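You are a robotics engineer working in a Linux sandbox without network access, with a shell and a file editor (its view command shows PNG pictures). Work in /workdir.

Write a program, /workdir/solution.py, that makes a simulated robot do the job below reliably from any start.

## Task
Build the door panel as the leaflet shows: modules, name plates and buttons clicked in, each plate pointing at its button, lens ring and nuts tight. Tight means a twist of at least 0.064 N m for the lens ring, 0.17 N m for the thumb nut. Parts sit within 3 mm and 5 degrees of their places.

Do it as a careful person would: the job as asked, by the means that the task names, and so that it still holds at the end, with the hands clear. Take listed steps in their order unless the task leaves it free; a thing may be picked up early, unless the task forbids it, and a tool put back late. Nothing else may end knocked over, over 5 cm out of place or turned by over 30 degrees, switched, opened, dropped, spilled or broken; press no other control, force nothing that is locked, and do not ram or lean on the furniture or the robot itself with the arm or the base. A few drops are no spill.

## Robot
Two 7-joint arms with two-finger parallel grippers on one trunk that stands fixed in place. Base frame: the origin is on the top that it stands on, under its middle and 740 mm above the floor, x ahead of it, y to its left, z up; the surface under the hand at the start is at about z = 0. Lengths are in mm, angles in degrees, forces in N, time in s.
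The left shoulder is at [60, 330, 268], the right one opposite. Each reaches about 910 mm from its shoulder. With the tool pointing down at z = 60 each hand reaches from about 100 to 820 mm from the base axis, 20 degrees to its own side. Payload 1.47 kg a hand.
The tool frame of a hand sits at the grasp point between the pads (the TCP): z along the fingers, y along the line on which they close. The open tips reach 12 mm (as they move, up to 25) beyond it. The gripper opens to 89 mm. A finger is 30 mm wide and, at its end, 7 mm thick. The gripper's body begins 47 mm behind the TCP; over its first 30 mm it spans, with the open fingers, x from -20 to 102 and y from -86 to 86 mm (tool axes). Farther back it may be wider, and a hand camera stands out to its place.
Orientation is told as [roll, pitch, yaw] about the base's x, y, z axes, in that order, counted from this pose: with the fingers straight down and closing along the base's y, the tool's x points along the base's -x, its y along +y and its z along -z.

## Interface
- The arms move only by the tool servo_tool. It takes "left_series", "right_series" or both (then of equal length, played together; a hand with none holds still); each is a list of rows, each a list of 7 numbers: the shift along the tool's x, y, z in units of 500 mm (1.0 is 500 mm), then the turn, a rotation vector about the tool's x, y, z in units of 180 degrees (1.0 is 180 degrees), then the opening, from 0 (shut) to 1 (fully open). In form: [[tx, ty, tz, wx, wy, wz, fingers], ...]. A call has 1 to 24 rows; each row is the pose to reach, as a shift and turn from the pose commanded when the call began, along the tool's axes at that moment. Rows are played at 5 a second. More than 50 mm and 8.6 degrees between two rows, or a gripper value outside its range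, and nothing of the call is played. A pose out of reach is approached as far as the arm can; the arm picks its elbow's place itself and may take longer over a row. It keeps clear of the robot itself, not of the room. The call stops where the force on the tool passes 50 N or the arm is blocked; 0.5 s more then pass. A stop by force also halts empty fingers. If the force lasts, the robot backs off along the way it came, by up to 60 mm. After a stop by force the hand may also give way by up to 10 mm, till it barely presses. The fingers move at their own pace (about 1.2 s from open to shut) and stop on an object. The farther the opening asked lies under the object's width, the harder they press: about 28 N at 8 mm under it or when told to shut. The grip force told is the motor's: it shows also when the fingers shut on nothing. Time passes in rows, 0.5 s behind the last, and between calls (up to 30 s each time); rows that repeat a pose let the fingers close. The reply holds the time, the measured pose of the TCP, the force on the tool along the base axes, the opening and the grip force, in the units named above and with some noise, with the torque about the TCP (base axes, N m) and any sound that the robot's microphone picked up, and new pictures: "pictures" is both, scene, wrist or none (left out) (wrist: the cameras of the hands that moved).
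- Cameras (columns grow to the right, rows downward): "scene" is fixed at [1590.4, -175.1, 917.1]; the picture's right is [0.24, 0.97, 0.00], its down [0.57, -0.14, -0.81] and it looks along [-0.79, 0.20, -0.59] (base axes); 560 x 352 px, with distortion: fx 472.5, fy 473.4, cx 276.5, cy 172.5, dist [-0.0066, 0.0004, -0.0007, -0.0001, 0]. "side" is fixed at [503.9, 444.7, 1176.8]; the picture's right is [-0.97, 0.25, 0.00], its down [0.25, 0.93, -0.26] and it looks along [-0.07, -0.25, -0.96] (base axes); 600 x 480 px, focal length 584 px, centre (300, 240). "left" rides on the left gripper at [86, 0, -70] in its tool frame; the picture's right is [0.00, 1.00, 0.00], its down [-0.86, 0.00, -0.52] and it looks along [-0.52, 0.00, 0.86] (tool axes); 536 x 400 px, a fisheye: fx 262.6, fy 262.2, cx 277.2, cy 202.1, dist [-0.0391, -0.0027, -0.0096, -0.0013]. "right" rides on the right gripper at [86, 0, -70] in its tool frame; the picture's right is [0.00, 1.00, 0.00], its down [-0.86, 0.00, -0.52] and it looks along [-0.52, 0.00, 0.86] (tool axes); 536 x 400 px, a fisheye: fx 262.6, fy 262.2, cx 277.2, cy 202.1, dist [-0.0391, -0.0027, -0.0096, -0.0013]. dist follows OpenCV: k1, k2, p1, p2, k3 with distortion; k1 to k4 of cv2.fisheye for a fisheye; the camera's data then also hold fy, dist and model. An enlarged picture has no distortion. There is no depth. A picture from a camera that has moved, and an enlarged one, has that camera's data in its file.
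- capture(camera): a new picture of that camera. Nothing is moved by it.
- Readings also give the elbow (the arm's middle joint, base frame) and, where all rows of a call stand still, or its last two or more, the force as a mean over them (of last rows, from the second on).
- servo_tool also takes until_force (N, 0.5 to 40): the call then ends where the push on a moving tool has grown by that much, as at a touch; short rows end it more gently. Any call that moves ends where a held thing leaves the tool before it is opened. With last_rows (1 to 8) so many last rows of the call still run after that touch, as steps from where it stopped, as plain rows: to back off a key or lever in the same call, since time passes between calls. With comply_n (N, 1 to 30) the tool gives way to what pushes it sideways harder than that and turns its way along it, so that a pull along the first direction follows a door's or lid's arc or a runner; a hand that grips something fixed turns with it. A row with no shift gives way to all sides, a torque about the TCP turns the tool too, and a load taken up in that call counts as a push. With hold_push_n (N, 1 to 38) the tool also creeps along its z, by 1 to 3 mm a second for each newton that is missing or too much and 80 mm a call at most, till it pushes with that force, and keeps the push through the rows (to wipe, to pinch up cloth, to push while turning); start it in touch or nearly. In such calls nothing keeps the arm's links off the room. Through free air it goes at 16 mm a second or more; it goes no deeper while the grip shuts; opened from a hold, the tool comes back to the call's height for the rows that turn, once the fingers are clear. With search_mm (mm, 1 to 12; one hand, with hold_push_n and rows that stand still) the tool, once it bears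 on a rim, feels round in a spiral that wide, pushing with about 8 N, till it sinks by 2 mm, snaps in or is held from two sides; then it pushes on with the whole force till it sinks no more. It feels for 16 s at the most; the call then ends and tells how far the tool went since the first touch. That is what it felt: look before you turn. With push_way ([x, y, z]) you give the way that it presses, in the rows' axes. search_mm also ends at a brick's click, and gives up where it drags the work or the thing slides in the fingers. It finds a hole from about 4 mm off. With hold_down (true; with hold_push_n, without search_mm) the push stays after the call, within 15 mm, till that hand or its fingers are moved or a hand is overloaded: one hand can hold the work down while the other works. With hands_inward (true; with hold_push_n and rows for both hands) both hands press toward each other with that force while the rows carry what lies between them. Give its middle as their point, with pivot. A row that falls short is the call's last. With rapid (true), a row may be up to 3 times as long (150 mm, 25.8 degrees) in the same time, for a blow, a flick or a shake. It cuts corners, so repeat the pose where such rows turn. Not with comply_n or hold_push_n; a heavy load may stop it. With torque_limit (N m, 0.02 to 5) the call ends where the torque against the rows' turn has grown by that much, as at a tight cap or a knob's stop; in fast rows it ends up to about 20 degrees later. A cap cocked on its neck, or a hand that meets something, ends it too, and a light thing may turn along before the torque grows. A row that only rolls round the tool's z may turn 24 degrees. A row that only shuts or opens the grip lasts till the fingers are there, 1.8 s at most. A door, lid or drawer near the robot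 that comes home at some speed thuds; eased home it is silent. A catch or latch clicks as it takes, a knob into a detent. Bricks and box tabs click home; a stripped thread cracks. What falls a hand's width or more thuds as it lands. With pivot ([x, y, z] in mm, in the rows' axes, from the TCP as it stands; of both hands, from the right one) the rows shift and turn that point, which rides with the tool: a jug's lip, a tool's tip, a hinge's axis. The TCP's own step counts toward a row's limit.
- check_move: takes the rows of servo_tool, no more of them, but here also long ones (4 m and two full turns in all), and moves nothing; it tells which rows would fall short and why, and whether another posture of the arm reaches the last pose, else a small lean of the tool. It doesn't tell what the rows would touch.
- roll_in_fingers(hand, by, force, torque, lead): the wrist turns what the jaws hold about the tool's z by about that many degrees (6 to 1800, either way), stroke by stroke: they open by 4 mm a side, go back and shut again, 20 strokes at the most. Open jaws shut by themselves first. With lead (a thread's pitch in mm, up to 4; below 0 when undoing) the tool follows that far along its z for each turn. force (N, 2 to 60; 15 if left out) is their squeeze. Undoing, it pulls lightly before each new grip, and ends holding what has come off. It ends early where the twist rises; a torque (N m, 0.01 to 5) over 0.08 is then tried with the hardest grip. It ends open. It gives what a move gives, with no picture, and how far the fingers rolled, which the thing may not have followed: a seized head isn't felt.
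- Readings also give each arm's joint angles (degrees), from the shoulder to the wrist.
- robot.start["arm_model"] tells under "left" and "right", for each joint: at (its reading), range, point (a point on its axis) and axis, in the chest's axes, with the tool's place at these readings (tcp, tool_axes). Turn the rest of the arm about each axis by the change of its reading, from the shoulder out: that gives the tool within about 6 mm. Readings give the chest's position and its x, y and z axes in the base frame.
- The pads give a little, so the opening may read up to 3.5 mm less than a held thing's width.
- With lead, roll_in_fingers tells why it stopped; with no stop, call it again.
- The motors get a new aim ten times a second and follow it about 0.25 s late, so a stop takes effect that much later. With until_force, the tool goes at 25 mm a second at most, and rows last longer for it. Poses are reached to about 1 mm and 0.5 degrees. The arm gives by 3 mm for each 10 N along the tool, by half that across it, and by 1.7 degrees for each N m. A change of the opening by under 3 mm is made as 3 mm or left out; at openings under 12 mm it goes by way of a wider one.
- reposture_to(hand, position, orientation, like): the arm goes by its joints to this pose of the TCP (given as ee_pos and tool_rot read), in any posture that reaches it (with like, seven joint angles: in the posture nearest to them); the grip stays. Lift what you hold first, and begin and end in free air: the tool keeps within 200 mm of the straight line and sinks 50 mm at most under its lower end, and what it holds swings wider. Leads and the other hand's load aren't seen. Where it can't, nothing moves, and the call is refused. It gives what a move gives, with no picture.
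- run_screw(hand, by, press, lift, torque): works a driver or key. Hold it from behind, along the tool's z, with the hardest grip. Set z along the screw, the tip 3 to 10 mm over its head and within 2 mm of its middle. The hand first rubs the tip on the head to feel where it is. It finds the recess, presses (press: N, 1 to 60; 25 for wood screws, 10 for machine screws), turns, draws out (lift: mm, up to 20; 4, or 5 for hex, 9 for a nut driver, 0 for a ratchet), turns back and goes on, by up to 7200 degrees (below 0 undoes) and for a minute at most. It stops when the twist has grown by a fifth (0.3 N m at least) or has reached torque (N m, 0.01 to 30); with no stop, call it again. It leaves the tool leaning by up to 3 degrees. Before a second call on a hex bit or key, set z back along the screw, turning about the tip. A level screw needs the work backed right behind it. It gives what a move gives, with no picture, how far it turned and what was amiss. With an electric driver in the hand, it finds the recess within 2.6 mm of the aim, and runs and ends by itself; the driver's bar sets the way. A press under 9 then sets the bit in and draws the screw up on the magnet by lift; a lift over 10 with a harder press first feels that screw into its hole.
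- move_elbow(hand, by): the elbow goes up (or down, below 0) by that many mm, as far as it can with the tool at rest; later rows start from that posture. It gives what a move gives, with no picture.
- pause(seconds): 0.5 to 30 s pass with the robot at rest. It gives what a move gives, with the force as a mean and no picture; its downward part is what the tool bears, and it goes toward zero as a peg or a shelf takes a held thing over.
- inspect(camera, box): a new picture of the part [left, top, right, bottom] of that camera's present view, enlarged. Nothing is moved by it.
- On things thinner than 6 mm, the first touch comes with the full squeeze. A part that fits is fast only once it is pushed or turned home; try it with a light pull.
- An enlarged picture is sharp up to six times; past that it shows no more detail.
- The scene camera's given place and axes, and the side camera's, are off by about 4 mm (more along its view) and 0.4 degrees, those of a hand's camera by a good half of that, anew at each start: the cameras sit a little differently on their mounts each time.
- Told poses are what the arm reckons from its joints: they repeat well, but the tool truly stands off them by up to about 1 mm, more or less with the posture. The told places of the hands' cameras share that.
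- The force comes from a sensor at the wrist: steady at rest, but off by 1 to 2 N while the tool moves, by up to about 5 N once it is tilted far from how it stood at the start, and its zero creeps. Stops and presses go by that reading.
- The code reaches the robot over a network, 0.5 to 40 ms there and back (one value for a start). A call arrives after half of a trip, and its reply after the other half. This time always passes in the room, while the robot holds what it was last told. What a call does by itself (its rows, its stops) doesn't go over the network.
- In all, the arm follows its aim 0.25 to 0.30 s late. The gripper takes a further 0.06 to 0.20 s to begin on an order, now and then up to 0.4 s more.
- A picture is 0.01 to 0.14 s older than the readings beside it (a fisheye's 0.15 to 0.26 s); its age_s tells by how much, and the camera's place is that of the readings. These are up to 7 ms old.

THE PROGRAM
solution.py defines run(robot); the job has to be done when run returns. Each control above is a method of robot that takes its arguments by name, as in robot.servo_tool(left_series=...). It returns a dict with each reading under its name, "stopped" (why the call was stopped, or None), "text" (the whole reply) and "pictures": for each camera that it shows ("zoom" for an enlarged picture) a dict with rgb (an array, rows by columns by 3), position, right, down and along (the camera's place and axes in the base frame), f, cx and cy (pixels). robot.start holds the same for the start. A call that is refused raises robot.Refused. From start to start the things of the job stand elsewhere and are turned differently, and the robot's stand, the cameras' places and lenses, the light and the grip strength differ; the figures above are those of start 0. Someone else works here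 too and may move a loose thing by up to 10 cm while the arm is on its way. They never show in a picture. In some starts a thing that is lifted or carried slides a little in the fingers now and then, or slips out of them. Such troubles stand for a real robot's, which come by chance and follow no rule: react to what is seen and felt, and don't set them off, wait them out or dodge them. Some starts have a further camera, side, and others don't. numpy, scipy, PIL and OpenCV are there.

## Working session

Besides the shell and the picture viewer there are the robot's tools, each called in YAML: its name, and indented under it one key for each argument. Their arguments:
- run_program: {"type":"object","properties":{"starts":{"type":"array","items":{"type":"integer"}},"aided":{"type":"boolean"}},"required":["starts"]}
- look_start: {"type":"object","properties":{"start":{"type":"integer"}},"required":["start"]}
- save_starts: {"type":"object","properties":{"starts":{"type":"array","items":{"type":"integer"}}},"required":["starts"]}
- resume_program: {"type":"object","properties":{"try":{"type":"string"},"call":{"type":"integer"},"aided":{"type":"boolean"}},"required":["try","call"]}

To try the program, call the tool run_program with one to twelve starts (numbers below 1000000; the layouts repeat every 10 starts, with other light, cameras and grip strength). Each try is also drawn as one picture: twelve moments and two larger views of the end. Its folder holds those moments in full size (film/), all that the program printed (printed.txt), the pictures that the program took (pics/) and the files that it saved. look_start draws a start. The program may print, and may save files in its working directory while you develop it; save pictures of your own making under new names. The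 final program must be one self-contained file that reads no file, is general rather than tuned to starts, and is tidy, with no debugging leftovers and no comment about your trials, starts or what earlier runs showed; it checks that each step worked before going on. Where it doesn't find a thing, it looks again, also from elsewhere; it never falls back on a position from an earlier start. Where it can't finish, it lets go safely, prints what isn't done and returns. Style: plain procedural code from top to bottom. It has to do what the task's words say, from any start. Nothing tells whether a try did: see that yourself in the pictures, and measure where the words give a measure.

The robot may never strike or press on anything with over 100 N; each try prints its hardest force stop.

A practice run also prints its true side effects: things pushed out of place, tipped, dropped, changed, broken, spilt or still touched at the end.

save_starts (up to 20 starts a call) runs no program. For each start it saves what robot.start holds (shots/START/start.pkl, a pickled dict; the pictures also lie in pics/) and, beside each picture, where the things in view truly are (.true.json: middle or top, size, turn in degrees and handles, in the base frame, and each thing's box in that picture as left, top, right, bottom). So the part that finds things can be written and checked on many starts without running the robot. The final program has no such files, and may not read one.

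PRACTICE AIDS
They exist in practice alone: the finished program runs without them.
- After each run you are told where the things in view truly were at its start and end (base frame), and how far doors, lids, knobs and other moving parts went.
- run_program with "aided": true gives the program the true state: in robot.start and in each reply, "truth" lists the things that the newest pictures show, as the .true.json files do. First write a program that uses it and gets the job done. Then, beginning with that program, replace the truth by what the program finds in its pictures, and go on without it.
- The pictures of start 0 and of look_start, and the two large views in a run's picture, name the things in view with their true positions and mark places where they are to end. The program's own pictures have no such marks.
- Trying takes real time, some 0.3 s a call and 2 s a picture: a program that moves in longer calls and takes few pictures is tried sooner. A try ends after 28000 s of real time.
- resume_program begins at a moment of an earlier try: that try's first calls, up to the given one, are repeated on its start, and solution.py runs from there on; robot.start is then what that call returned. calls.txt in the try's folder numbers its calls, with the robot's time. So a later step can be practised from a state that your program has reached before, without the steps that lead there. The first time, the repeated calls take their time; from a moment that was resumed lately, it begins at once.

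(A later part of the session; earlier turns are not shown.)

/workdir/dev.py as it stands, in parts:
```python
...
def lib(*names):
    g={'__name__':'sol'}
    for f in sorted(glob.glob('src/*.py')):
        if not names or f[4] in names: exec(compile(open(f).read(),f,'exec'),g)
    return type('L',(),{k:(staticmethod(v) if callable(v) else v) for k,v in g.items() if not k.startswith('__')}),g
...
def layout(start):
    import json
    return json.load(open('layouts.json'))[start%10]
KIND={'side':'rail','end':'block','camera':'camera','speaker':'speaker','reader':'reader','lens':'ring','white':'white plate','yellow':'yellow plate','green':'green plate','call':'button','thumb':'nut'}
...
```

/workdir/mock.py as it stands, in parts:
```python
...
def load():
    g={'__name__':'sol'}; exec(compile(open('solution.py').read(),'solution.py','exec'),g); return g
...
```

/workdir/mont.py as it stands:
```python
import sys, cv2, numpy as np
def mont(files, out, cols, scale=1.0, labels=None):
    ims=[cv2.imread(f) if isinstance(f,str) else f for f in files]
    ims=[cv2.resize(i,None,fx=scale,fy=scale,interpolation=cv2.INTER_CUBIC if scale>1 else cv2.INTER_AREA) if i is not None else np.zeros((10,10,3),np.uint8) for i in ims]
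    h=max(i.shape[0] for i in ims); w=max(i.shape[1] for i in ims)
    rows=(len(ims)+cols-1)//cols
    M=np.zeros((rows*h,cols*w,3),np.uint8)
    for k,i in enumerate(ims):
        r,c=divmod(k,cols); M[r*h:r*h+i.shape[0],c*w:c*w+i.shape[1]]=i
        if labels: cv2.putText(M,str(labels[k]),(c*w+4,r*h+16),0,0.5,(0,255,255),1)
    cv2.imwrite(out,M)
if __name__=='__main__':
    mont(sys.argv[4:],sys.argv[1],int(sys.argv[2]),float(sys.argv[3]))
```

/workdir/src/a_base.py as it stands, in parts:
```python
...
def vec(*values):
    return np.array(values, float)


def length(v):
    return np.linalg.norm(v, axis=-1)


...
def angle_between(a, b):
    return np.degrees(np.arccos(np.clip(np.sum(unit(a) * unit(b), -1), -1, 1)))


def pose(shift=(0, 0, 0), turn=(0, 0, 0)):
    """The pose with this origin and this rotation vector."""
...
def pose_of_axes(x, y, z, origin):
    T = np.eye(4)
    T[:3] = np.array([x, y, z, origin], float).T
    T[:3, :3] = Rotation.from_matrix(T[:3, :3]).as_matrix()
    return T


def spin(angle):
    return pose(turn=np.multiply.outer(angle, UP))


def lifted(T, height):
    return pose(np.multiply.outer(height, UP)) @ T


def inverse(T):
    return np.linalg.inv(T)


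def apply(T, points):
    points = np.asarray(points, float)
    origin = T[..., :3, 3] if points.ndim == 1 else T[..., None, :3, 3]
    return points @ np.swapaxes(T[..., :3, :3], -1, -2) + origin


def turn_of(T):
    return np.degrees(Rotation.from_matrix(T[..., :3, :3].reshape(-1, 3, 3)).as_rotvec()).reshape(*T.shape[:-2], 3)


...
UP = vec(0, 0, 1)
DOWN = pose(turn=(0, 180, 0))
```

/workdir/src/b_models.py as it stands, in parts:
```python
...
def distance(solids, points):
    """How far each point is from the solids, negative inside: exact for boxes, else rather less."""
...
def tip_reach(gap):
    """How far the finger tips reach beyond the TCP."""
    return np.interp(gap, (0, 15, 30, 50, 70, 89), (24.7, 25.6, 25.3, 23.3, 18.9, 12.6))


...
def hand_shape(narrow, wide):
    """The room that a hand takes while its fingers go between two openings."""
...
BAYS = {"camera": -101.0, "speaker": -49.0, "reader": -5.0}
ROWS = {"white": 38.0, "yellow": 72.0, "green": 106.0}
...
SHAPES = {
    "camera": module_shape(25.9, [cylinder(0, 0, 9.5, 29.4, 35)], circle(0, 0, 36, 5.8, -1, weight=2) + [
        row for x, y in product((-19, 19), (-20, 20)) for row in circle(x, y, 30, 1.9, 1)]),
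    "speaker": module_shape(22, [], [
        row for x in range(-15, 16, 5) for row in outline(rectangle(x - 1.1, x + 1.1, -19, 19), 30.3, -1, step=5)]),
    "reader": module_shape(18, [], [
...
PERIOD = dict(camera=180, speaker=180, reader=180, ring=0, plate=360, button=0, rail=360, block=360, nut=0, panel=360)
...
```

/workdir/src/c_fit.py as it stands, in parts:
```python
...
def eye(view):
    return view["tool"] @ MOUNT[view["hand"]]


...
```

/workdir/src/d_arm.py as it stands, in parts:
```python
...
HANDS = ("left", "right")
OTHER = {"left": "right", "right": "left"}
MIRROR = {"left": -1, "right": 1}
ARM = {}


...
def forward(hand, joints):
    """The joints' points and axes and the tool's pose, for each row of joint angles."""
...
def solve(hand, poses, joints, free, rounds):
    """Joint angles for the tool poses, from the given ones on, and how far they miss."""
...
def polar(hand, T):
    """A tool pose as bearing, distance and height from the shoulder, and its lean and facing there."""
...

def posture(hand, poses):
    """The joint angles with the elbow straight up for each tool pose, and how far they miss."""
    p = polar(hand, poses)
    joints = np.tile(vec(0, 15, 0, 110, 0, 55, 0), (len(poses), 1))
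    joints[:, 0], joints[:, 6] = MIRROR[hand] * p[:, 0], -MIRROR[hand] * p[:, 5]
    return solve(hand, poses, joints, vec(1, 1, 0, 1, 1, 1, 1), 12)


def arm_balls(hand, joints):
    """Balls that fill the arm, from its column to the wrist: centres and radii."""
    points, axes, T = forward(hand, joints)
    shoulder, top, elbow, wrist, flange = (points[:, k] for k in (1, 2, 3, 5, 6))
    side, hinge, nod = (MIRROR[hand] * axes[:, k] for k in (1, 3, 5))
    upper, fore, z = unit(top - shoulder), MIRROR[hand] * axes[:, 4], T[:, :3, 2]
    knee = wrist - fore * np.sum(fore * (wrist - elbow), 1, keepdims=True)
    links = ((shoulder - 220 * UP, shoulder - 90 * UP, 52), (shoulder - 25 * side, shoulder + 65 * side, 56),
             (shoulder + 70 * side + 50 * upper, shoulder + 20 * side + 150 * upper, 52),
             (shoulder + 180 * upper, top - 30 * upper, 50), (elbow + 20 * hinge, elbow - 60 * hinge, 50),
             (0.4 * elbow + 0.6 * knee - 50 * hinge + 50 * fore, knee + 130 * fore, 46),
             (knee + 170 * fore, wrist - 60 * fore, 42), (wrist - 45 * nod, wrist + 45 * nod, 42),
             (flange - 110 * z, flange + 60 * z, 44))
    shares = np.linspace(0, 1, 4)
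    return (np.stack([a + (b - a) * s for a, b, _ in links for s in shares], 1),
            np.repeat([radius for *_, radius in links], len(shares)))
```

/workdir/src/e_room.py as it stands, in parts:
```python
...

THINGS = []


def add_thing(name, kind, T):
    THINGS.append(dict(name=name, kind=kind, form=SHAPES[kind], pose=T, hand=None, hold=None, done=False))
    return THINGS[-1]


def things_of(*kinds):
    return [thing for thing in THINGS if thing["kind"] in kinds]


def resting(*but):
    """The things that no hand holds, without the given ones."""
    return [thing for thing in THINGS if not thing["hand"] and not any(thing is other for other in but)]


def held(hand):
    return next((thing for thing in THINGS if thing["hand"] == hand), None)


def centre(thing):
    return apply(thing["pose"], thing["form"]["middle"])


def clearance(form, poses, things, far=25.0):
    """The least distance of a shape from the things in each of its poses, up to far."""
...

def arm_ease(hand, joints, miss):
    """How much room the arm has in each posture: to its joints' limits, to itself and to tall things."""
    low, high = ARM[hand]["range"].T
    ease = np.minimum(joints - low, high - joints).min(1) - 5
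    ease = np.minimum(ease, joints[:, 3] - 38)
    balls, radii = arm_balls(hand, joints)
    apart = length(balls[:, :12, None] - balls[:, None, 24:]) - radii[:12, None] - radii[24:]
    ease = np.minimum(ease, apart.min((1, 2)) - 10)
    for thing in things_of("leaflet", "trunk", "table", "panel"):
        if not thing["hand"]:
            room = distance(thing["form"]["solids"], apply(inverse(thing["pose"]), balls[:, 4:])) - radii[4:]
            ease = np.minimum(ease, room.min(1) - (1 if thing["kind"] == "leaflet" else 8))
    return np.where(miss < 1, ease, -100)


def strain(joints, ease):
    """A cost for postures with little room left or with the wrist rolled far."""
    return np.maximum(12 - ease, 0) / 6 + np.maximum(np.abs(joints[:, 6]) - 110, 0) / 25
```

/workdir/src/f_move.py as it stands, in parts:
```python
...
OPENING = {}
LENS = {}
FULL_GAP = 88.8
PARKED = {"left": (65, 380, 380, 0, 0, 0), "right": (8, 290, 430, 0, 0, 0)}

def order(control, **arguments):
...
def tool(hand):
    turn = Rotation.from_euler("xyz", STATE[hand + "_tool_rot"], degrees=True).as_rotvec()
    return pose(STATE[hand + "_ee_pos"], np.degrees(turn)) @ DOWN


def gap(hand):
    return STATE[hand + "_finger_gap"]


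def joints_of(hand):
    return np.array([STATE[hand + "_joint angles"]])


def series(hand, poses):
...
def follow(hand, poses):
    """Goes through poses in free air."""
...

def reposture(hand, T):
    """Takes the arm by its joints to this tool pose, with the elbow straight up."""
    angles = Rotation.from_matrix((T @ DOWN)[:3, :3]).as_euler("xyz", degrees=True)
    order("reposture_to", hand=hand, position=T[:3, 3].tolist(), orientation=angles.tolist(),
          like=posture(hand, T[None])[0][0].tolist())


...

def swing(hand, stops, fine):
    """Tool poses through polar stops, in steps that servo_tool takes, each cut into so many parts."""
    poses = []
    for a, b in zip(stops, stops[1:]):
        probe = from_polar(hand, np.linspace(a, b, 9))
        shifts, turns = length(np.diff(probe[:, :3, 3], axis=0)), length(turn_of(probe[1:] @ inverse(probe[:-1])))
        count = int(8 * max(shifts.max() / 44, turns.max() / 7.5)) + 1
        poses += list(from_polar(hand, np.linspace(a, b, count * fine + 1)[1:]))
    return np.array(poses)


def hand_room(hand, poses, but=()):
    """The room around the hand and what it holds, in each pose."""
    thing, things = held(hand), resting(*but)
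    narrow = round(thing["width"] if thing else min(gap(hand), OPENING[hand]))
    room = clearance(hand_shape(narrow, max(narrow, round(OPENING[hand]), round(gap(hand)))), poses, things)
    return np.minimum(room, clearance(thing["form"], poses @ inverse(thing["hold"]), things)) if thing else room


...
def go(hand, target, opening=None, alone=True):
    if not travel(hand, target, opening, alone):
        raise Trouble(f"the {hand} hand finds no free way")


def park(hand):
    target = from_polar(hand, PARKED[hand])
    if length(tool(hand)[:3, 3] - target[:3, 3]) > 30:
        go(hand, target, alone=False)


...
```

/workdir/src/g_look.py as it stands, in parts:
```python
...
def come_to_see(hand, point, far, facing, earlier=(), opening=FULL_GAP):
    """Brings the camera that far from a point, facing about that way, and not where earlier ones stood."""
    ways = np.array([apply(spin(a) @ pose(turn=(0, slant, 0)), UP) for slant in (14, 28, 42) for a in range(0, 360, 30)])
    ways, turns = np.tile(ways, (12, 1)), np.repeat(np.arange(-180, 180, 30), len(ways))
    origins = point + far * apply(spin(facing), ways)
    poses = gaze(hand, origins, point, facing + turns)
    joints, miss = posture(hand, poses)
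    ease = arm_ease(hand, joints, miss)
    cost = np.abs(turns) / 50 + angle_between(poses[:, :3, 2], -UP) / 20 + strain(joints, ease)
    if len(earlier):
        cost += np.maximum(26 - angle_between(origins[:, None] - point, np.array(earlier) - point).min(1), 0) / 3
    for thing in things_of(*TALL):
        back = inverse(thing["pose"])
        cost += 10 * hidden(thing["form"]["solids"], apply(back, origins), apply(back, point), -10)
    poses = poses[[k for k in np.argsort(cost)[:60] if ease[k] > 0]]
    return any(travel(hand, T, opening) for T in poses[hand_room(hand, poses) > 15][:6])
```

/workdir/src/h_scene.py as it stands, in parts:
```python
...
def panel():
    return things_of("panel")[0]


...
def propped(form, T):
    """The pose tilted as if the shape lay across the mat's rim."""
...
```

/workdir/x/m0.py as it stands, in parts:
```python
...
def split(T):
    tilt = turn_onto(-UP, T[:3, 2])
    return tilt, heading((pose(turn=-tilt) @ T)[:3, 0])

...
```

```bash
cd /workdir && cat x/e8.py | sed -n 1,22p | cut -c1-200; grep -h "push\|above" runs/011_start1/printed.txt | cut -c1-170 | head -30; sed -n 36,56p x/e10.py | cut -c1-200; grep -h "turn\|above" runs/013_start1/printed.txt | cut -c1-190 | tail -24
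```

```text
def run(robot):
    init(robot); h = "right"
    print(list(robot.start))
    P = calibrate(h, pose((424.8, -0.4, 8), (0, 0, 134.9)))
    P = pose((424.75, -0.35, 8), (0, 0, 134.9))
    for name, gap, extra in (("reader", 20, dict(comply_n=2)), ("camera", 26, {})):
        G = P @ pose((BAYS[name], 0, 0)) @ hold_of(46, gap, 180)
        goto(h, lifted(G, 30), gap=gap, hold=3); settle(h, lifted(G, 3)); st(h, name)
        for f in (10, 15, 20, 25, 30, 35):
            try:
                r = play(h, [tool(h)] * 4, hold_push_n=f, **extra); st(h, f"push {f}")
            except robot.Refused as e:
                print("refused", e); extra = {}; continue
            if "snap" in r["text"]: break
        goto(h, lifted(tool(h), 50)); st(h, "up")
    T = pose((701, -214, 8))
    H, H2 = pick(h, "ring", T, hold_of(4, 29, azimuth(h, T[:3, 3])), 45, 29, 30)
    H2[2, 3] = H[2, 3]; H2[:2, 3] = (H2[:2, 3] + H[:2, 3]) / 2
    p = apply(P, (BAYS["camera"], 0, 42))
    G = upright(p, azimuth(h, p) + 120) @ pose(-H2[:3, 3])
    goto(h, lifted(G, 40), hold=0); settle(h, lifted(G, 9)); st(h, "over")
push 10 t=110.5 p=[428.4, -3.6, 78.4] rpy=[-0.1, 0.2, 135.1] F=[-2.1, -2.9, 11.1] T=[-0.06, 0.21, 0.03] gap=20.3 gf=1.5
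push 15 t=111.9 p=[428.4, -3.6, 78.3] rpy=[0.0, 0.0, 135.1] F=[-1.4, -1.3, 14.8] T=[-0.06, 0.14, -0.02] gap=20.3 gf=1.1
push 20 t=113.9 p=[428.4, -3.5, 74.9] rpy=[0.0, 0.0, 135.2] F=[0.8, 0.5, 14.5] T=[0.02, 0.02, -0.02] gap=19.5 gf=3.7 heard: snap
push 10 t=121.0 p=[496.7, -71.4, 79.6] rpy=[-0.3, 0.0, 134.9] F=[-5.9, -3.6, 13.6] T=[-0.31, 0.42, -0.03] gap=22.4 gf=5.0
push 15 t=122.9 p=[498.2, -70.2, 79.4] rpy=[-0.2, -0.1, 134.9] F=[-2.1, -1.2, 14.9] T=[-0.13, 0.15, -0.01] gap=23.7 gf=3.2
push 20 t=124.3 p=[498.1, -70.2, 79.3] rpy=[-0.4, -0.1, 134.9] F=[-4.5, -2.8, 19.6] T=[-0.18, 0.3, -0.01] gap=23.7 gf=3.2
push 25 t=125.6 p=[498.3, -70.1, 79.0] rpy=[-0.4, -0.1, 134.9] F=[-6.9, -4.3, 24.9] T=[-0.2, 0.35, -0.01] gap=24.0 gf=4.6
push 30 t=127.0 p=[498.1, -69.9, 75.0] rpy=[-0.2, 0.0, 134.9] F=[-9.0, -5.3, 29.2] T=[-0.31, 0.43, 0.0] gap=24.3 gf=5.9 heard: snap
  above seat [ 0.35 -0.8   2.1 ]
push t=150.2 p=[496.0, -72.2, 78.9] rpy=[0.0, 0.1, -29.3] F=[0.9, -2.1, 4.2] T=[-0.06, 0.05, 0.0] gap=26.9 gf=27.1
  above seat [ 0.85 -1.   -0.3 ]
  above seat [ 1.05 -0.7  -0.4 ]
  above seat [ 1.55 -1.1  -0.4 ]
  above seat [ 1.55 -1.4  -0.6 ]
  above seat [ 1.15 -1.6  -0.7 ]
        put(h, "rail", goal, H2, 7, 55, spot, 14)
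    for T, end in ((pose((291, 303, 8), (0, 0, 135)) @ pose((4.6, 0, 0)), 1),):
        H, H2 = pick(h, "block", T, hold_of(13, 32, 90), 48, 32, 60)
        H2[2, 3] = H[2, 3]
        put(h, "block", P @ spin(0 if end > 0 else 180) @ pose((144, 0, 30)), H2, 30, 60, (0, 0, 12), 38)
    T = pose((228.5, 313, 8))
    H, H2 = pick(h, "nut", T, hold_of(5, 23, azimuth(h, T[:3, 3])), 38, 22, 25)
    H2[2, 3] = H[2, 3]
    p = apply(P, (144, 0, 50))
    G = upright(p, azimuth(h, p) + 160) @ pose(-H2[:3, 3])
    put(h, "nut", G @ H2, H2, 10, 40, (0, 0, 5), 30, keep=True)
    for k in range(5):
        r = play(h, [tool(h) @ spin(20 * j) for j in range(1, 9)], hold_push_n=3, torque_limit=0.12); st(h, "turn")
        if not r["stopped"]: r = play(h, [tool(h) @ spin(20 * j) for j in range(1, 9)], hold_push_n=3, torque_limit=0.12); st(h, "turn")
        print("  above seat", (tool(h)[:3, 3] - G[:3, 3]).round(2))
        if r["stopped"]: break
        grip(h, 31)
        for _ in range(2): play(h, [tool(h) @ spin(-20 * j) for j in range(1, 9)])
        settle(h, lifted(G, tool(h)[2, 3] - G[2, 3])); grip(h, 10); st(h, "regrip")
    photo(h, p, 40, "nut turned")
    dump()
  above seat [0.06 0.44 7.5 ]
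  above seat [-0.14  1.14  2.9 ]
  above seat [-0.22 -0.32  8.23]
  above seat [ 0.88 -1.02  8.03]
  above seat [ 0.34 -0.28  0.81]
  above seat [ 0.44 -0.18  0.61]
  above seat [0.48 0.07 5.65]
  above seat [0.48 0.07 5.65]
turn t=407.4 p=[324.0, 101.4, 94.9] rpy=[0.2, 0.4, 138.9] F=[4.4, -4.8, 1.0] T=[0.0, -0.11, 0.01] gap=22.7 gf=27.6
turn t=410.0 p=[321.0, 103.1, 94.5] rpy=[-0.2, -0.2, -21.0] F=[-0.2, -1.0, 2.8] T=[-0.09, 0.05, 0.04] gap=22.7 gf=27.7
  above seat [-0.32 -0.73  4.95]
turn t=420.1 p=[324.0, 100.7, 92.7] rpy=[0.2, 0.3, 138.5] F=[2.1, -5.7, 2.8] T=[-0.2, 0.0, 0.06] gap=22.7 gf=27.5
turn t=422.3 p=[320.3, 103.2, 92.2] rpy=[-0.2, 0.2, -21.5] F=[-3.3, -2.1, 2.8] T=[-0.16, 0.13, 0.03] gap=22.7 gf=27.4
  above seat [-1.02 -0.63  2.65]
turn t=434.6 p=[322.9, 101.4, 90.5] rpy=[0.0, 0.3, 139.1] F=[2.6, -3.0, 1.5] T=[-0.02, -0.05, 0.03] gap=22.7 gf=27.7
turn t=436.8 p=[320.9, 102.8, 90.1] rpy=[-0.2, 0.0, -20.8] F=[-0.4, -0.3, 2.7] T=[-0.05, 0.08, 0.01] gap=22.7 gf=27.8
  above seat [-0.42 -1.03  0.55]
turn t=448.7 p=[323.0, 101.5, 88.2] rpy=[0.0, 0.6, 139.0] F=[3.9, -2.8, 2.9] T=[-0.24, 0.05, 0.04] gap=22.7 gf=27.3
turn t=450.9 p=[320.6, 102.9, 87.5] rpy=[-0.2, -0.2, -20.7] F=[-0.4, -1.1, 2.4] T=[-0.17, 0.11, 0.02] gap=22.7 gf=27.8
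  above seat [-0.72 -0.93 -2.05]
turn t=462.7 p=[323.1, 101.5, 85.6] rpy=[0.0, 0.6, 138.7] F=[1.3, -3.3, 2.4] T=[-0.05, 0.09, 0.05] gap=22.7 gf=27.5
turn t=464.9 p=[321.1, 102.7, 85.4] rpy=[-0.1, 0.0, -20.9] F=[-1.1, -1.1, 2.4] T=[-0.23, 0.13, 0.0] gap=22.7 gf=27.8
  above seat [-0.22 -1.13 -4.15]
```

```bash
cd /workdir && python3 - <<'E'
p='src/d_arm.py'; s=open(p).read()
a=s.index("def posture("); b=s.index("def arm_balls(")
s=s[:a]+'''def posture(hand, poses, elbow):
    """The joint angles for each tool pose with the elbow swung by this angle, and how far they miss."""
    p = polar(hand, poses)
    joints = np.tile(vec(0, 15, elbow, 110, 0, 55, 0), (len(poses), 1))
    joints[:, 0], joints[:, 6] = MIRROR[hand] * p[:, 0] - elbow, -MIRROR[hand] * p[:, 5]
    return solve(hand, poses, joints, vec(1, 1, 0, 1, 1, 1, 1), 12)


'''+s[b:]
s=s.replace("(shoulder + 70 * side + 50 * upper, shoulder + 20 * side + 150 * upper, 52),","(shoulder + 60 * side + 75 * upper, shoulder + 20 * side + 150 * upper, 68),")
s=s.replace('''ARM = {}
''','''ELBOWS = (0, -25, 25, -50, 50)
ARM = {}
''')
open(p,'w').write(s)

p='src/e_room.py'; s=open(p).read()
a=s.index("def arm_ease(")
s=s[:a]+'''def arm_ease(hand, joints, miss):
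    """How much room the arm has in each posture: to its joints' limits, to itself and to tall things."""
    low, high = ARM[hand]["range"].T
    ease = np.minimum(joints - low, high - joints).min(1) - 5
    ease = np.minimum(ease, np.minimum(joints[:, 3] - 38, joints[:, 5] - 4))  # elbow and wrist stay bent
    balls, radii = arm_balls(hand, joints)
    apart = length(balls[:, :12, None] - balls[:, None, 24:]) - radii[:12, None] - radii[24:]
    ease = np.minimum(ease, apart.min((1, 2)))
    for thing in things_of(*ARM_MARGIN):
        if not thing["hand"]:
            room = distance(thing["form"]["solids"], apply(inverse(thing["pose"]), balls[:, 4:])) - radii[4:]
            ease = np.minimum(ease, room.min(1) - ARM_MARGIN[thing["kind"]])
    return np.where(miss < 1, ease, -100)


def strain(joints, ease):
    """A cost for postures with little room left, a swung elbow, or the wrist rolled far or nearly straight."""
    return (np.maximum(12 - ease, 0) / 6 + np.abs(joints[:, 2]) / 70 + np.maximum(np.abs(joints[:, 6]) - 110, 0) / 25
            + np.maximum(30 - joints[:, 5], 0) / 15)


def best_posture(hand, poses):
    """For each tool pose the joint angles with the least strain, and that strain (infinite if there are none)."""
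    best, least = np.zeros((len(poses), 7)), np.full(len(poses), np.inf)
    hopeful = length(apply(poses, (0, 0, -230)) - ARM[hand]["shoulder"]) < 720
    for elbow in ELBOWS:
        todo = np.flatnonzero(hopeful & (least > abs(elbow) / 70 + 0.3))
        if len(todo):
            joints, miss = posture(hand, poses[todo], elbow)
            ease = arm_ease(hand, joints, miss)
            cost = np.where(ease > 0, strain(joints, ease), np.inf)
            better = cost < least[todo]
            best[todo[better]], least[todo[better]] = joints[better], cost[better]
    return best, least
'''
s=s.replace('''THINGS = []
''','''THINGS = []
ARM_MARGIN = dict(leaflet=4, trunk=8, panel=8, table=35)
''')
open(p,'w').write(s)

p='src/f_move.py'; s=open(p).read()
a=s.index("def reposture("); b=s.index("def swing(")
s=s[:a]+'''def reposture(hand, T, joints):
    """Takes the arm by its joints to this tool pose, in this posture."""
    angles = Rotation.from_matrix((T @ DOWN)[:3, :3]).as_euler("xyz", degrees=True)
    order("reposture_to", hand=hand, position=T[:3, 3].tolist(), orientation=angles.tolist(), like=joints.tolist())


'''+s[b:]
a=s.index("def hand_room("); b=s.index("def go(")
s=s[:a]+'''def hand_room(hand, poses):
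    """The room around the hand and what it holds in each pose; parts may lie anywhere on the table."""
    thing, narrow = held(hand), round(min(gap(hand), OPENING[hand]))
    bodies = [(thing["form"], poses @ inverse(thing["hold"]))] if thing else []
    bodies.append((hand_shape(narrow, round(max(gap(hand), OPENING[hand]))), poses))
    return np.min([np.minimum(clearance(form, T, resting()), apply(T, form["corners"])[..., 2].min(1) - PARTS_TOP)
                   for form, T in bodies], 0)


def ways(hand, target):
    """The rows of ways to the target on which the hand touches nothing, the lowest first."""
    a, b = polar(hand, tool(hand)), polar(hand, target)
    a[5] += 360 * round((-MIRROR[hand] * joints_of(hand)[0, 6] - a[5]) / 360)
    margin = min(12, *hand_room(hand, np.array([tool(hand), target]))) - 1.5
    for rise, pull in [(None, 0), *product((0, 30, 70, 130, 210, 300), (0, 0.8))]:
        ups = [] if rise is None else [p + (0, 0, max(a[2], b[2]) + rise - p[2], 0, 0, 0) for p in (a, b)]
        for up, p in zip(ups, (a, b)):
            up[1] += np.clip(np.clip(p[1], 330, 560) - p[1], *(pull * (up[2] - p[2]) * vec(-1, 1)))
        if hand_room(hand, swing(hand, [a, *ups, b], 3)).min() >= margin:
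            yield swing(hand, [a, *ups, b], 1)


def set_elbow(hand, poses):
    """Swings the elbow, if need be, so that the arm can follow these poses; tells whether it can."""
    now, here = joints_of(hand), tool(hand)
    starts, miss = map(np.concatenate, zip((now, [0]), *(posture(hand, here[None], elbow) for elbow in ELBOWS)))
    steps = [(joints, miss) for joints in np.linspace(now, starts, 5)]
    for T in poses:
        steps.append(solve(hand, np.tile(T, (len(starts), 1, 1)), steps[-1][0], np.ones(7), 4))
    ease = arm_ease(hand, *map(np.concatenate, zip(*steps))).reshape(len(steps), -1)
    cost = strain(steps[-1][0], ease[5:].min(0)) + np.abs(starts - now).max(1) / 200 + 0.5 * np.any(starts != now, 1)
    for k in np.argsort(cost):
        if ease[:, k].min() < min(0, ease[0, 0]) - 2:
            continue
        if k == 0:
            return True
        swept = forward(hand, np.linspace(now[0], starts[k], 7))[2]
        if hand_room(hand, swept @ inverse(swept[0]) @ here).min() > min(5, hand_room(hand, here[None])[0] - 3):
            reposture(hand, here, starts[k])
            return True
    return False


def in_reach(hand, poses):
    some = np.unique(np.linspace(0, len(poses) - 1, 24).round().astype(int))
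    return "every row is in reach" in order("check_move", **series(hand, poses[some]))["text"]


def travel(hand, target, opening=None, alone=True):
    """Goes to the target, clear of everything; tells whether there was a way."""
    if alone:
        park(OTHER[hand])
    before = OPENING[hand]
    OPENING[hand] = before if opening is None else opening
    for poses in ways(hand, target):
        if set_elbow(hand, poses) and in_reach(hand, poses):
            follow(hand, [*poses, target, target])
            return True
    OPENING[hand] = before
    return False


'''+s[b:]
s=s.replace("FULL_GAP = 88.8\n","FULL_GAP, PARTS_TOP = 88.8, 45.0\n")
open(p,'w').write(s)

p='src/g_look.py'; s=open(p).read()
s=s.replace('''    joints, miss = posture(hand, poses)
    ease = arm_ease(hand, joints, miss)
    cost = np.abs(turns) / 50 + angle_between(poses[:, :3, 2], -UP) / 20 + strain(joints, ease)
''','''    cost = np.abs(turns) / 50 + angle_between(poses[:, :3, 2], -UP) / 20 + best_posture(hand, poses)[1]
''')
s=s.replace("if ease[k] > 0]]","if cost[k] < np.inf]]")
open(p,'w').write(s)
E
cat > src/i_plan.py <<'E'


# ---------------------------------------------------------------- planning how to hold a part
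# A pinch is a box in the part's frame and the axis across which the fingers close on it, with the
# depth to which the pads should cover it. A hold is the tool's pose in the part's frame.

PINCHES = {kind: [(limits, 1, 7), (limits, 0, 7)] for kind, half in (("camera", 25.9), ("speaker", 22), ("reader", 18))
           for limits in [(-half, half, -27, 27, 0, 29.4)]} | dict(
    plate=[((-9, 9, -15, 8, 0, 15), 0, 6), ((-2, 2, -15, 15, 0, 15), 1, 8)],
    block=[((-16, 16, -28, 28, 0, 20), 0, 7), ((-25, 16, -42, 42, 0, 20), 1, 7)],
    rail=[((-70, 70, 4, 7, 11, 30), 1, 12), ((-70, 70, -7, 7, 0, 10.2), 2, 8)],
    ring=[((-1, 1, -14.5, 14.5, 0, 11), 1, 8)], button=[((-1, 1, -8, 8, 0.5, 15), 1, 6)],
    nut=[((-1, 1, -11.5, 11.5, 4.8, 14.9), 1, 9)])
STEEPEST = 62


def opening_for(width, extra):
    return int(np.clip(round(width + extra), 7 + extra, FULL_GAP))


@lru_cache(maxsize=None)
def hold_groups(kind):
    """Holds that differ only in where the pads lie: their width, the holds, and a cost for each."""
    form, groups = SHAPES[kind], []
    for (limits, axis, depth), side, angle in product(PINCHES[kind], (1, -1), range(0, 360, 15)):
        if side < 0 and not PERIOD[kind]:
            continue
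        low, high = np.reshape(limits, (3, 2)).T
        width, across, lines = high[axis] - low[axis], side * np.eye(3)[axis], np.linspace(low, high, 41)[1::2].T
        lines[axis] = (low + high)[axis] / 2
        face = np.stack(np.meshgrid(*(np.unique(line) for line in lines)), -1).reshape(-1, 3)
        ahead = apply(pose(turn=angle * across), -UP if axis < 2 else vec(0, 1, 0))
        frame = pose_of_axes(np.cross(across, ahead), across, ahead, face.mean(0))
        x, _, z = apply(inverse(frame), face).T
        asides = np.linspace(-1, 1, 9) * np.clip(np.abs(x).max(), 12, 48)
        aside, tip = np.array(list(product(asides, z.min() + vec(3.5, 4.5, 5.5, 7, 8.5, 10, 12, 15, 19, 24)))).T
        covered = (np.abs(x - aside[:, None]) < 13.5) & (z < tip[:, None]) & (z > tip[:, None] - 30)
        spans = np.delete(high - low, axis)
        cover = covered.mean(1) * spans.prod() / (depth * min(spans[0], 27))
        pressed = covered @ face / np.maximum(covered.sum(1), 1)[:, None]
        cost = 5 * np.maximum(1 - cover, 0) ** 1.5 + np.abs(aside) / 30 + length(pressed - form["middle"]) / 25
        holds = frame @ pose(np.c_[aside, 0 * tip, tip - tip_reach(width)])
        groups.append(dict(width=round(width), holds=holds[cover > 0.35], cost=cost[cover > 0.35], frame=frame,
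                           coaxial=((aside == 0) & (angle == 0))[cover > 0.35]))
    return groups


def alike(kind, T):
    """The poses in which a part looks the same as in this one."""
    return T @ spin(np.arange(0, 360, PERIOD[kind] or 20))


def backed(T, distance):
    return T @ pose((0, 0, -distance))


def hover(T):
    """Where the tool waits before it goes in to this pose, or after it has come out."""
    return lifted(backed(T, 30), 50)


def turn_costs(hand, groups, poses):
    """For each group of holds and each pose of the part, what the tool's lean and the arm's posture cost."""
    tools = poses @ np.array([group["holds"][np.argmin(group["cost"])] for group in groups])[:, None]
    lean = angle_between(tools[..., :3, 2], -UP)
    cost, fair = np.full(lean.shape, np.inf), lean < STEEPEST
    cost[fair] = (lean[fair] / 30) ** 2 + np.maximum(*(best_posture(hand, T)[1] for T in (tools[fair], hover(tools[fair]))))
    return cost


def room_costs(thing, group, T, extra):
    """For each hold of a group, what it costs to be close to other things while the part is in this pose."""
    narrow, wide = group["width"], opening_for(group["width"], extra)
    room = clearance(hand_shape(narrow, wide), T @ group["holds"], resting(thing), 4)
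    free = np.flatnonzero(room > 0.6)
    for tools in (backed(T @ group["holds"], distance) for distance in (15, 30)):
        room[free] = np.minimum(room[free], clearance(hand_shape(narrow, wide), tools[free], resting(thing), 4))
    own = clearance(hand_shape(min(narrow + 4, wide), wide), group["holds"], [dict(thing, pose=pose())], 4)
    return np.where((room > 0.6) & (own > 0.9), 0.25 * (4 - room) ** 1.5, np.inf)


def plan_move(thing, goals, extras, hands=HANDS, coaxial=False, worst=14.0):
    """The cheapest way for one hand to take a part and bring it to one of the goals, or None.

    extras are further costs of the goals. With coaxial, the tool's z must lie on the part's axis.
    """
    groups = [group for group in hold_groups(thing["kind"]) if len(group["cost"]) and (group["coaxial"].any() or not coaxial)]
    starts, choices, best = alike(thing["kind"], thing["pose"]), [], None
    for hand in hands:
        taking = turn_costs(hand, groups, starts)
        for failed_hand, T in thing.get("failed", []):
            frames = starts @ np.array([group["frame"] for group in groups])[:, None]
            taking += 3 * (failed_hand == hand) * (length(turn_of(frames @ inverse(T))) < 25)
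        useful = np.flatnonzero(taking.min(1) < worst)
        if len(useful):
            setting = turn_costs(hand, [groups[k] for k in useful], goals) + extras
            total = taking[useful, :, None] + setting[:, None] + [[[groups[k]["cost"].min()]] for k in useful]
            choices += [(total[k, i, j], hand, useful[k], i, j) for k, i, j in np.argwhere(total < worst)]
    at_start = lru_cache(maxsize=None)(lambda k, i: room_costs(thing, groups[k], starts[i], 10))
    at_goal = lru_cache(maxsize=None)(lambda k, j: room_costs(thing, groups[k], goals[j], 6))
    for least, hand, k, i, j in sorted(choices):
        if least > (best["cost"] - 0.7 if best else worst) or at_start.cache_info().misses + at_goal.cache_info().misses > 500:
            break
        cost = least - groups[k]["cost"].min() + np.where(groups[k]["coaxial"] | (not coaxial), groups[k]["cost"], np.inf)
        cost = cost + at_start(k, i)
        cost = cost + at_goal(k, j) if cost.min() < worst else cost
        if cost.min() < (best["cost"] if best else worst):
            best = dict(cost=cost.min(), thing=thing, hand=hand, width=groups[k]["width"], start=starts[i], goal=goals[j],
                        hold=groups[k]["holds"][np.argmin(cost)])
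    return best
E
cat > t30.py <<'E'
# offline planning through the whole job, from truth-like poses
from dev import *
import sys,time
np.set_printoptions(suppress=True,linewidth=200)
def world(s):
    L,g=lib(); S=pickle.load(open(f'shots/{s%10}/start.pkl','rb'))
    class R: pass
    R.start=S; g['begin'](R); lf,P=pickle.load(open('scene0.pkl','rb'))[30+s%10]
    L.add_thing('leaflet','leaflet',lf); L.add_thing('panel','panel',P); L.add_thing('mat','mat',P)
    known={31:'019',32:'020',34:'020',36:'020',37:'020',39:'020'}.get(30+s%10)
    th=pickle.load(open(f'runs/{known}_start{30+s%10}/things.pkl','rb'))[0] if known else []
    for x in layout(s):
        name=KIND[x['name'].split()[0]]; kind=name.split()[-1]; form=L.SHAPES[kind]; c=np.array(x['centre'])
        T=L.pose(c)@L.spin(x['yaw'])@L.pose(-form['middle'])
        if x['tilt']>2:
            seen=[T for n,k,T in th if n==name and L.length(L.apply(T,form['middle'])-c)<4]
            if seen: T=seen[0]
            elif x['tilt']<45: T=L.propped(form,T)
            elif kind=='rail': T=L.pose(c)@L.spin(x['yaw'])@L.pose(turn=(-90,0,0))@L.pose(-form['middle'])
            elif kind=='plate': T=L.pose(c)@L.spin(x['yaw']-90)@L.pose(turn=(0,90,0))@L.pose(-form['middle'])
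        T=L.lifted(T,-min(L.clearance(form,T[None],[t])[0] for t in L.things_of('table','mat')))
        L.add_thing(name,kind,T)
    return L,g
if __name__=='__main__':
  for s in map(int,sys.argv[1:]):
    L,g=world(s); P=L.panel()['pose']; pose,spin=L.pose,L.spin
    if s%10 in(5,8): L.THINGS[:]=[t for t in L.THINGS if t['kind']!='leaflet']
    steps=[(k,[pose((x,0,12))],3) for k,x in L.BAYS.items()]+[('ring',[pose((-101,0,42))],1)]+[(c+' plate',[pose((x,L.PLATE_Y,30))],1) for c,x in L.ROWS.items()]
    two=lambda T:[T,spin(180)@T]
    steps+=[('button',[pose((x,L.BUTTON_Y,30)) for x in L.ROWS.values()],1)]*3+[('rail',two(pose((0,35,30))),0)]*2+[('block',two(pose((144,0,30))),4)]*2+[('nut',two(pose((144,0,50))),0)]*2
    print('==',s)
    for name,seats,rest in steps:
        kind=name.split()[-1]; t0=time.time()
        seats=[P@S for S in seats if not any(t['done'] and t['kind']==kind and L.length(t['pose'][:3,3]-(P@S)[:3,3])<3 for t in L.THINGS)]
        goals=np.concatenate([L.alike(kind,L.lifted(S,rest)) for S in seats])
        ths=[t for t in L.THINGS if t['name']==name and not t['done']]
        plans=[p for p in (L.plan_move(t,goals,0,coaxial=kind in('ring','nut')) for t in ths) if p]
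        if plans:
            p=min(plans,key=lambda p:p['cost']); t=p['thing']; A,B=p['start']@p['hold'],p['goal']@p['hold']; h=p['hand']
            tip=L.apply(p['hold'],(0,0,L.tip_reach(p['width'])))
            print(f"{name:12} {h[0]} c{p['cost']:.1f} w{p['width']} tip{tip.round(1)} A{L.polar(h,A).round().astype(int)} q3 {L.best_posture(h,A[None])[0][0,2]:.0f} B{L.polar(h,B).round().astype(int)[3:]} {time.time()-t0:.1f}s"); t.update(pose=L.lifted(p['goal'],-rest),done=True)
        else: print(name,'NONE',[L.centre(t).round() for t in ths],f"{time.time()-t0:.1f}s"); ths[0].update(pose=seats[0],done=True)
E
python3 t30.py 30 36
```

```text
== 30
camera       r c1.1 w54 tip[-12.3   0.   20.2] A[  7 504  49   3  -4  -4] q3 0 B[  0   0 -73] 1.8s
speaker      r c1.0 w54 tip[ 2.3  0.  23.3] A[  3 660  51  -3 -10 -40] q3 0 B[-15  -2 -81] 0.3s
reader       r c0.4 w54 tip[ 0.   0.  20.2] A[ 20 599  51   0   0 -62] q3 0 B[  0   0 -85] 0.5s
ring         r c1.5 w29 tip[-0.   0.   3.7] A[  11  670   37    0    0 -100] q3 0 B[  0   0 -74] 0.4s
white plate  r c0.5 w30 tip[-0.   0.   7.6] A[ 80 514  41   0   0  10] q3 0 B[ 0  0 90] 0.6s
yellow plate r c0.7 w30 tip[-6.   0.   7.6] A[ 68 491  41   0   0  67] q3 0 B[ 0  0 87] 0.5s
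green plate NONE [array([85.,  6.,  8.])] 0.6s
button       r c0.5 w16 tip[9.  0.  9.1] A[ 71 549  42   0   0 -95] q3 0 B[  0   0 -31] 16.6s
button       r c0.9 w16 tip[ 6.   0.  10.1] A[  80  600   43    0    0 -106] q3 0 B[  0   0 -14] 14.2s
button       r c1.6 w16 tip[ 5.4  0.  10.7] A[ 64 540  43 -14   5  69] q3 0 B[ 0 15  2] 4.7s
rail         l c0.4 w3 tip[ 0.   5.5 17.5] A[-32 504  50   0   0 -13] q3 0 B[0 0 3] 1.0s
rail         l c2.5 w3 tip[ 0.   5.5 17.5] A[-21 588  48 -16   5 168] q3 -25 B[ 0  0 -6] 0.3s
block        l c1.2 w84 tip[7.  0.  8.1] A[ -1 338  22 -12   8  56] q3 0 B[ 1 15 -2] 0.8s
block        l c5.4 w84 tip[ 5.4  0.  14.5] A[ 47 163  27  19  23 -40] q3 0 B[ -1 -30 179] 0.6s
nut          r c0.1 w23 tip[-0.   0.   4.6] A[ 77 664  38   0   0  15] q3 0 B[ 0  0 98] 0.9s
nut          r c1.4 w23 tip[-0.   0.   4.6] A[  76  708   38    0    0 -107] q3 0 B[  0   0 -50] 0.4s
== 36
camera       r c1.9 w54 tip[-9.2  0.  22.4] A[ -8 414  44 -10  11  41] q3 -25 B[ 14   6 -67] 2.3s
speaker NONE [array([ 791., -363.,   15.])] 0.1s
reader NONE [array([ 640., -227.,   23.])] 3.1s
ring NONE [array([ 728., -247.,   14.])] 0.1s
white plate  r c0.5 w30 tip[-0.   0.   7.6] A[ 81 481  41   0   0  56] q3 0 B[  0   0 -86] 0.5s
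yellow plate r c0.7 w30 tip[-6.   0.   7.6] A[ 65 426  41   0   0  70] q3 0 B[ 0  0 91] 0.6s
green plate  r c0.7 w30 tip[6.  0.  7.6] A[ 74 434  41   0   0   3] q3 0 B[  0   0 -95] 0.4s
button       r c0.4 w16 tip[6.  0.  9.1] A[  64  491   42    0    0 -109] q3 0 B[ 0  0 -5] 3.6s
button       r c0.9 w16 tip[ 6.   0.  10.1] A[ 70 512  43   0   0 -95] q3 0 B[  0   0 -10] 12.8s
button       r c0.9 w16 tip[ 6.   0.  10.1] A[ 78 547  43   0   0 -46] q3 0 B[  0   0 -15] 5.1s
rail         r c0.4 w3 tip[ 0.   5.5 17.5] A[  60  543   50    0    0 -102] q3 0 B[  0   0 -80] 1.0s
rail         l c0.4 w3 tip[ 0.   5.5 17.5] A[-32 695  50   0   0 -44] q3 0 B[ 0  0 -1] 0.3s
block        l c0.5 w84 tip[-4.5  0.  11. ] A[-21 476  27 -12   9  55] q3 0 B[0 0 4] 1.0s
block        l c2.8 w32 tip[ 0.  0. 15.] A[ -2 287  40   0   0 -45] q3 0 B[ 0  0 92] 0.7s
nut          r c0.1 w23 tip[-0.   0.   4.6] A[  75  610   38    0    0 -100] q3 0 B[  0   0 -79] 0.9s
nut          r c0.1 w23 tip[-0.   0.   4.6] A[  78  661   30    0    0 -101] q3 0 B[  0   0 -84] 0.4s
```

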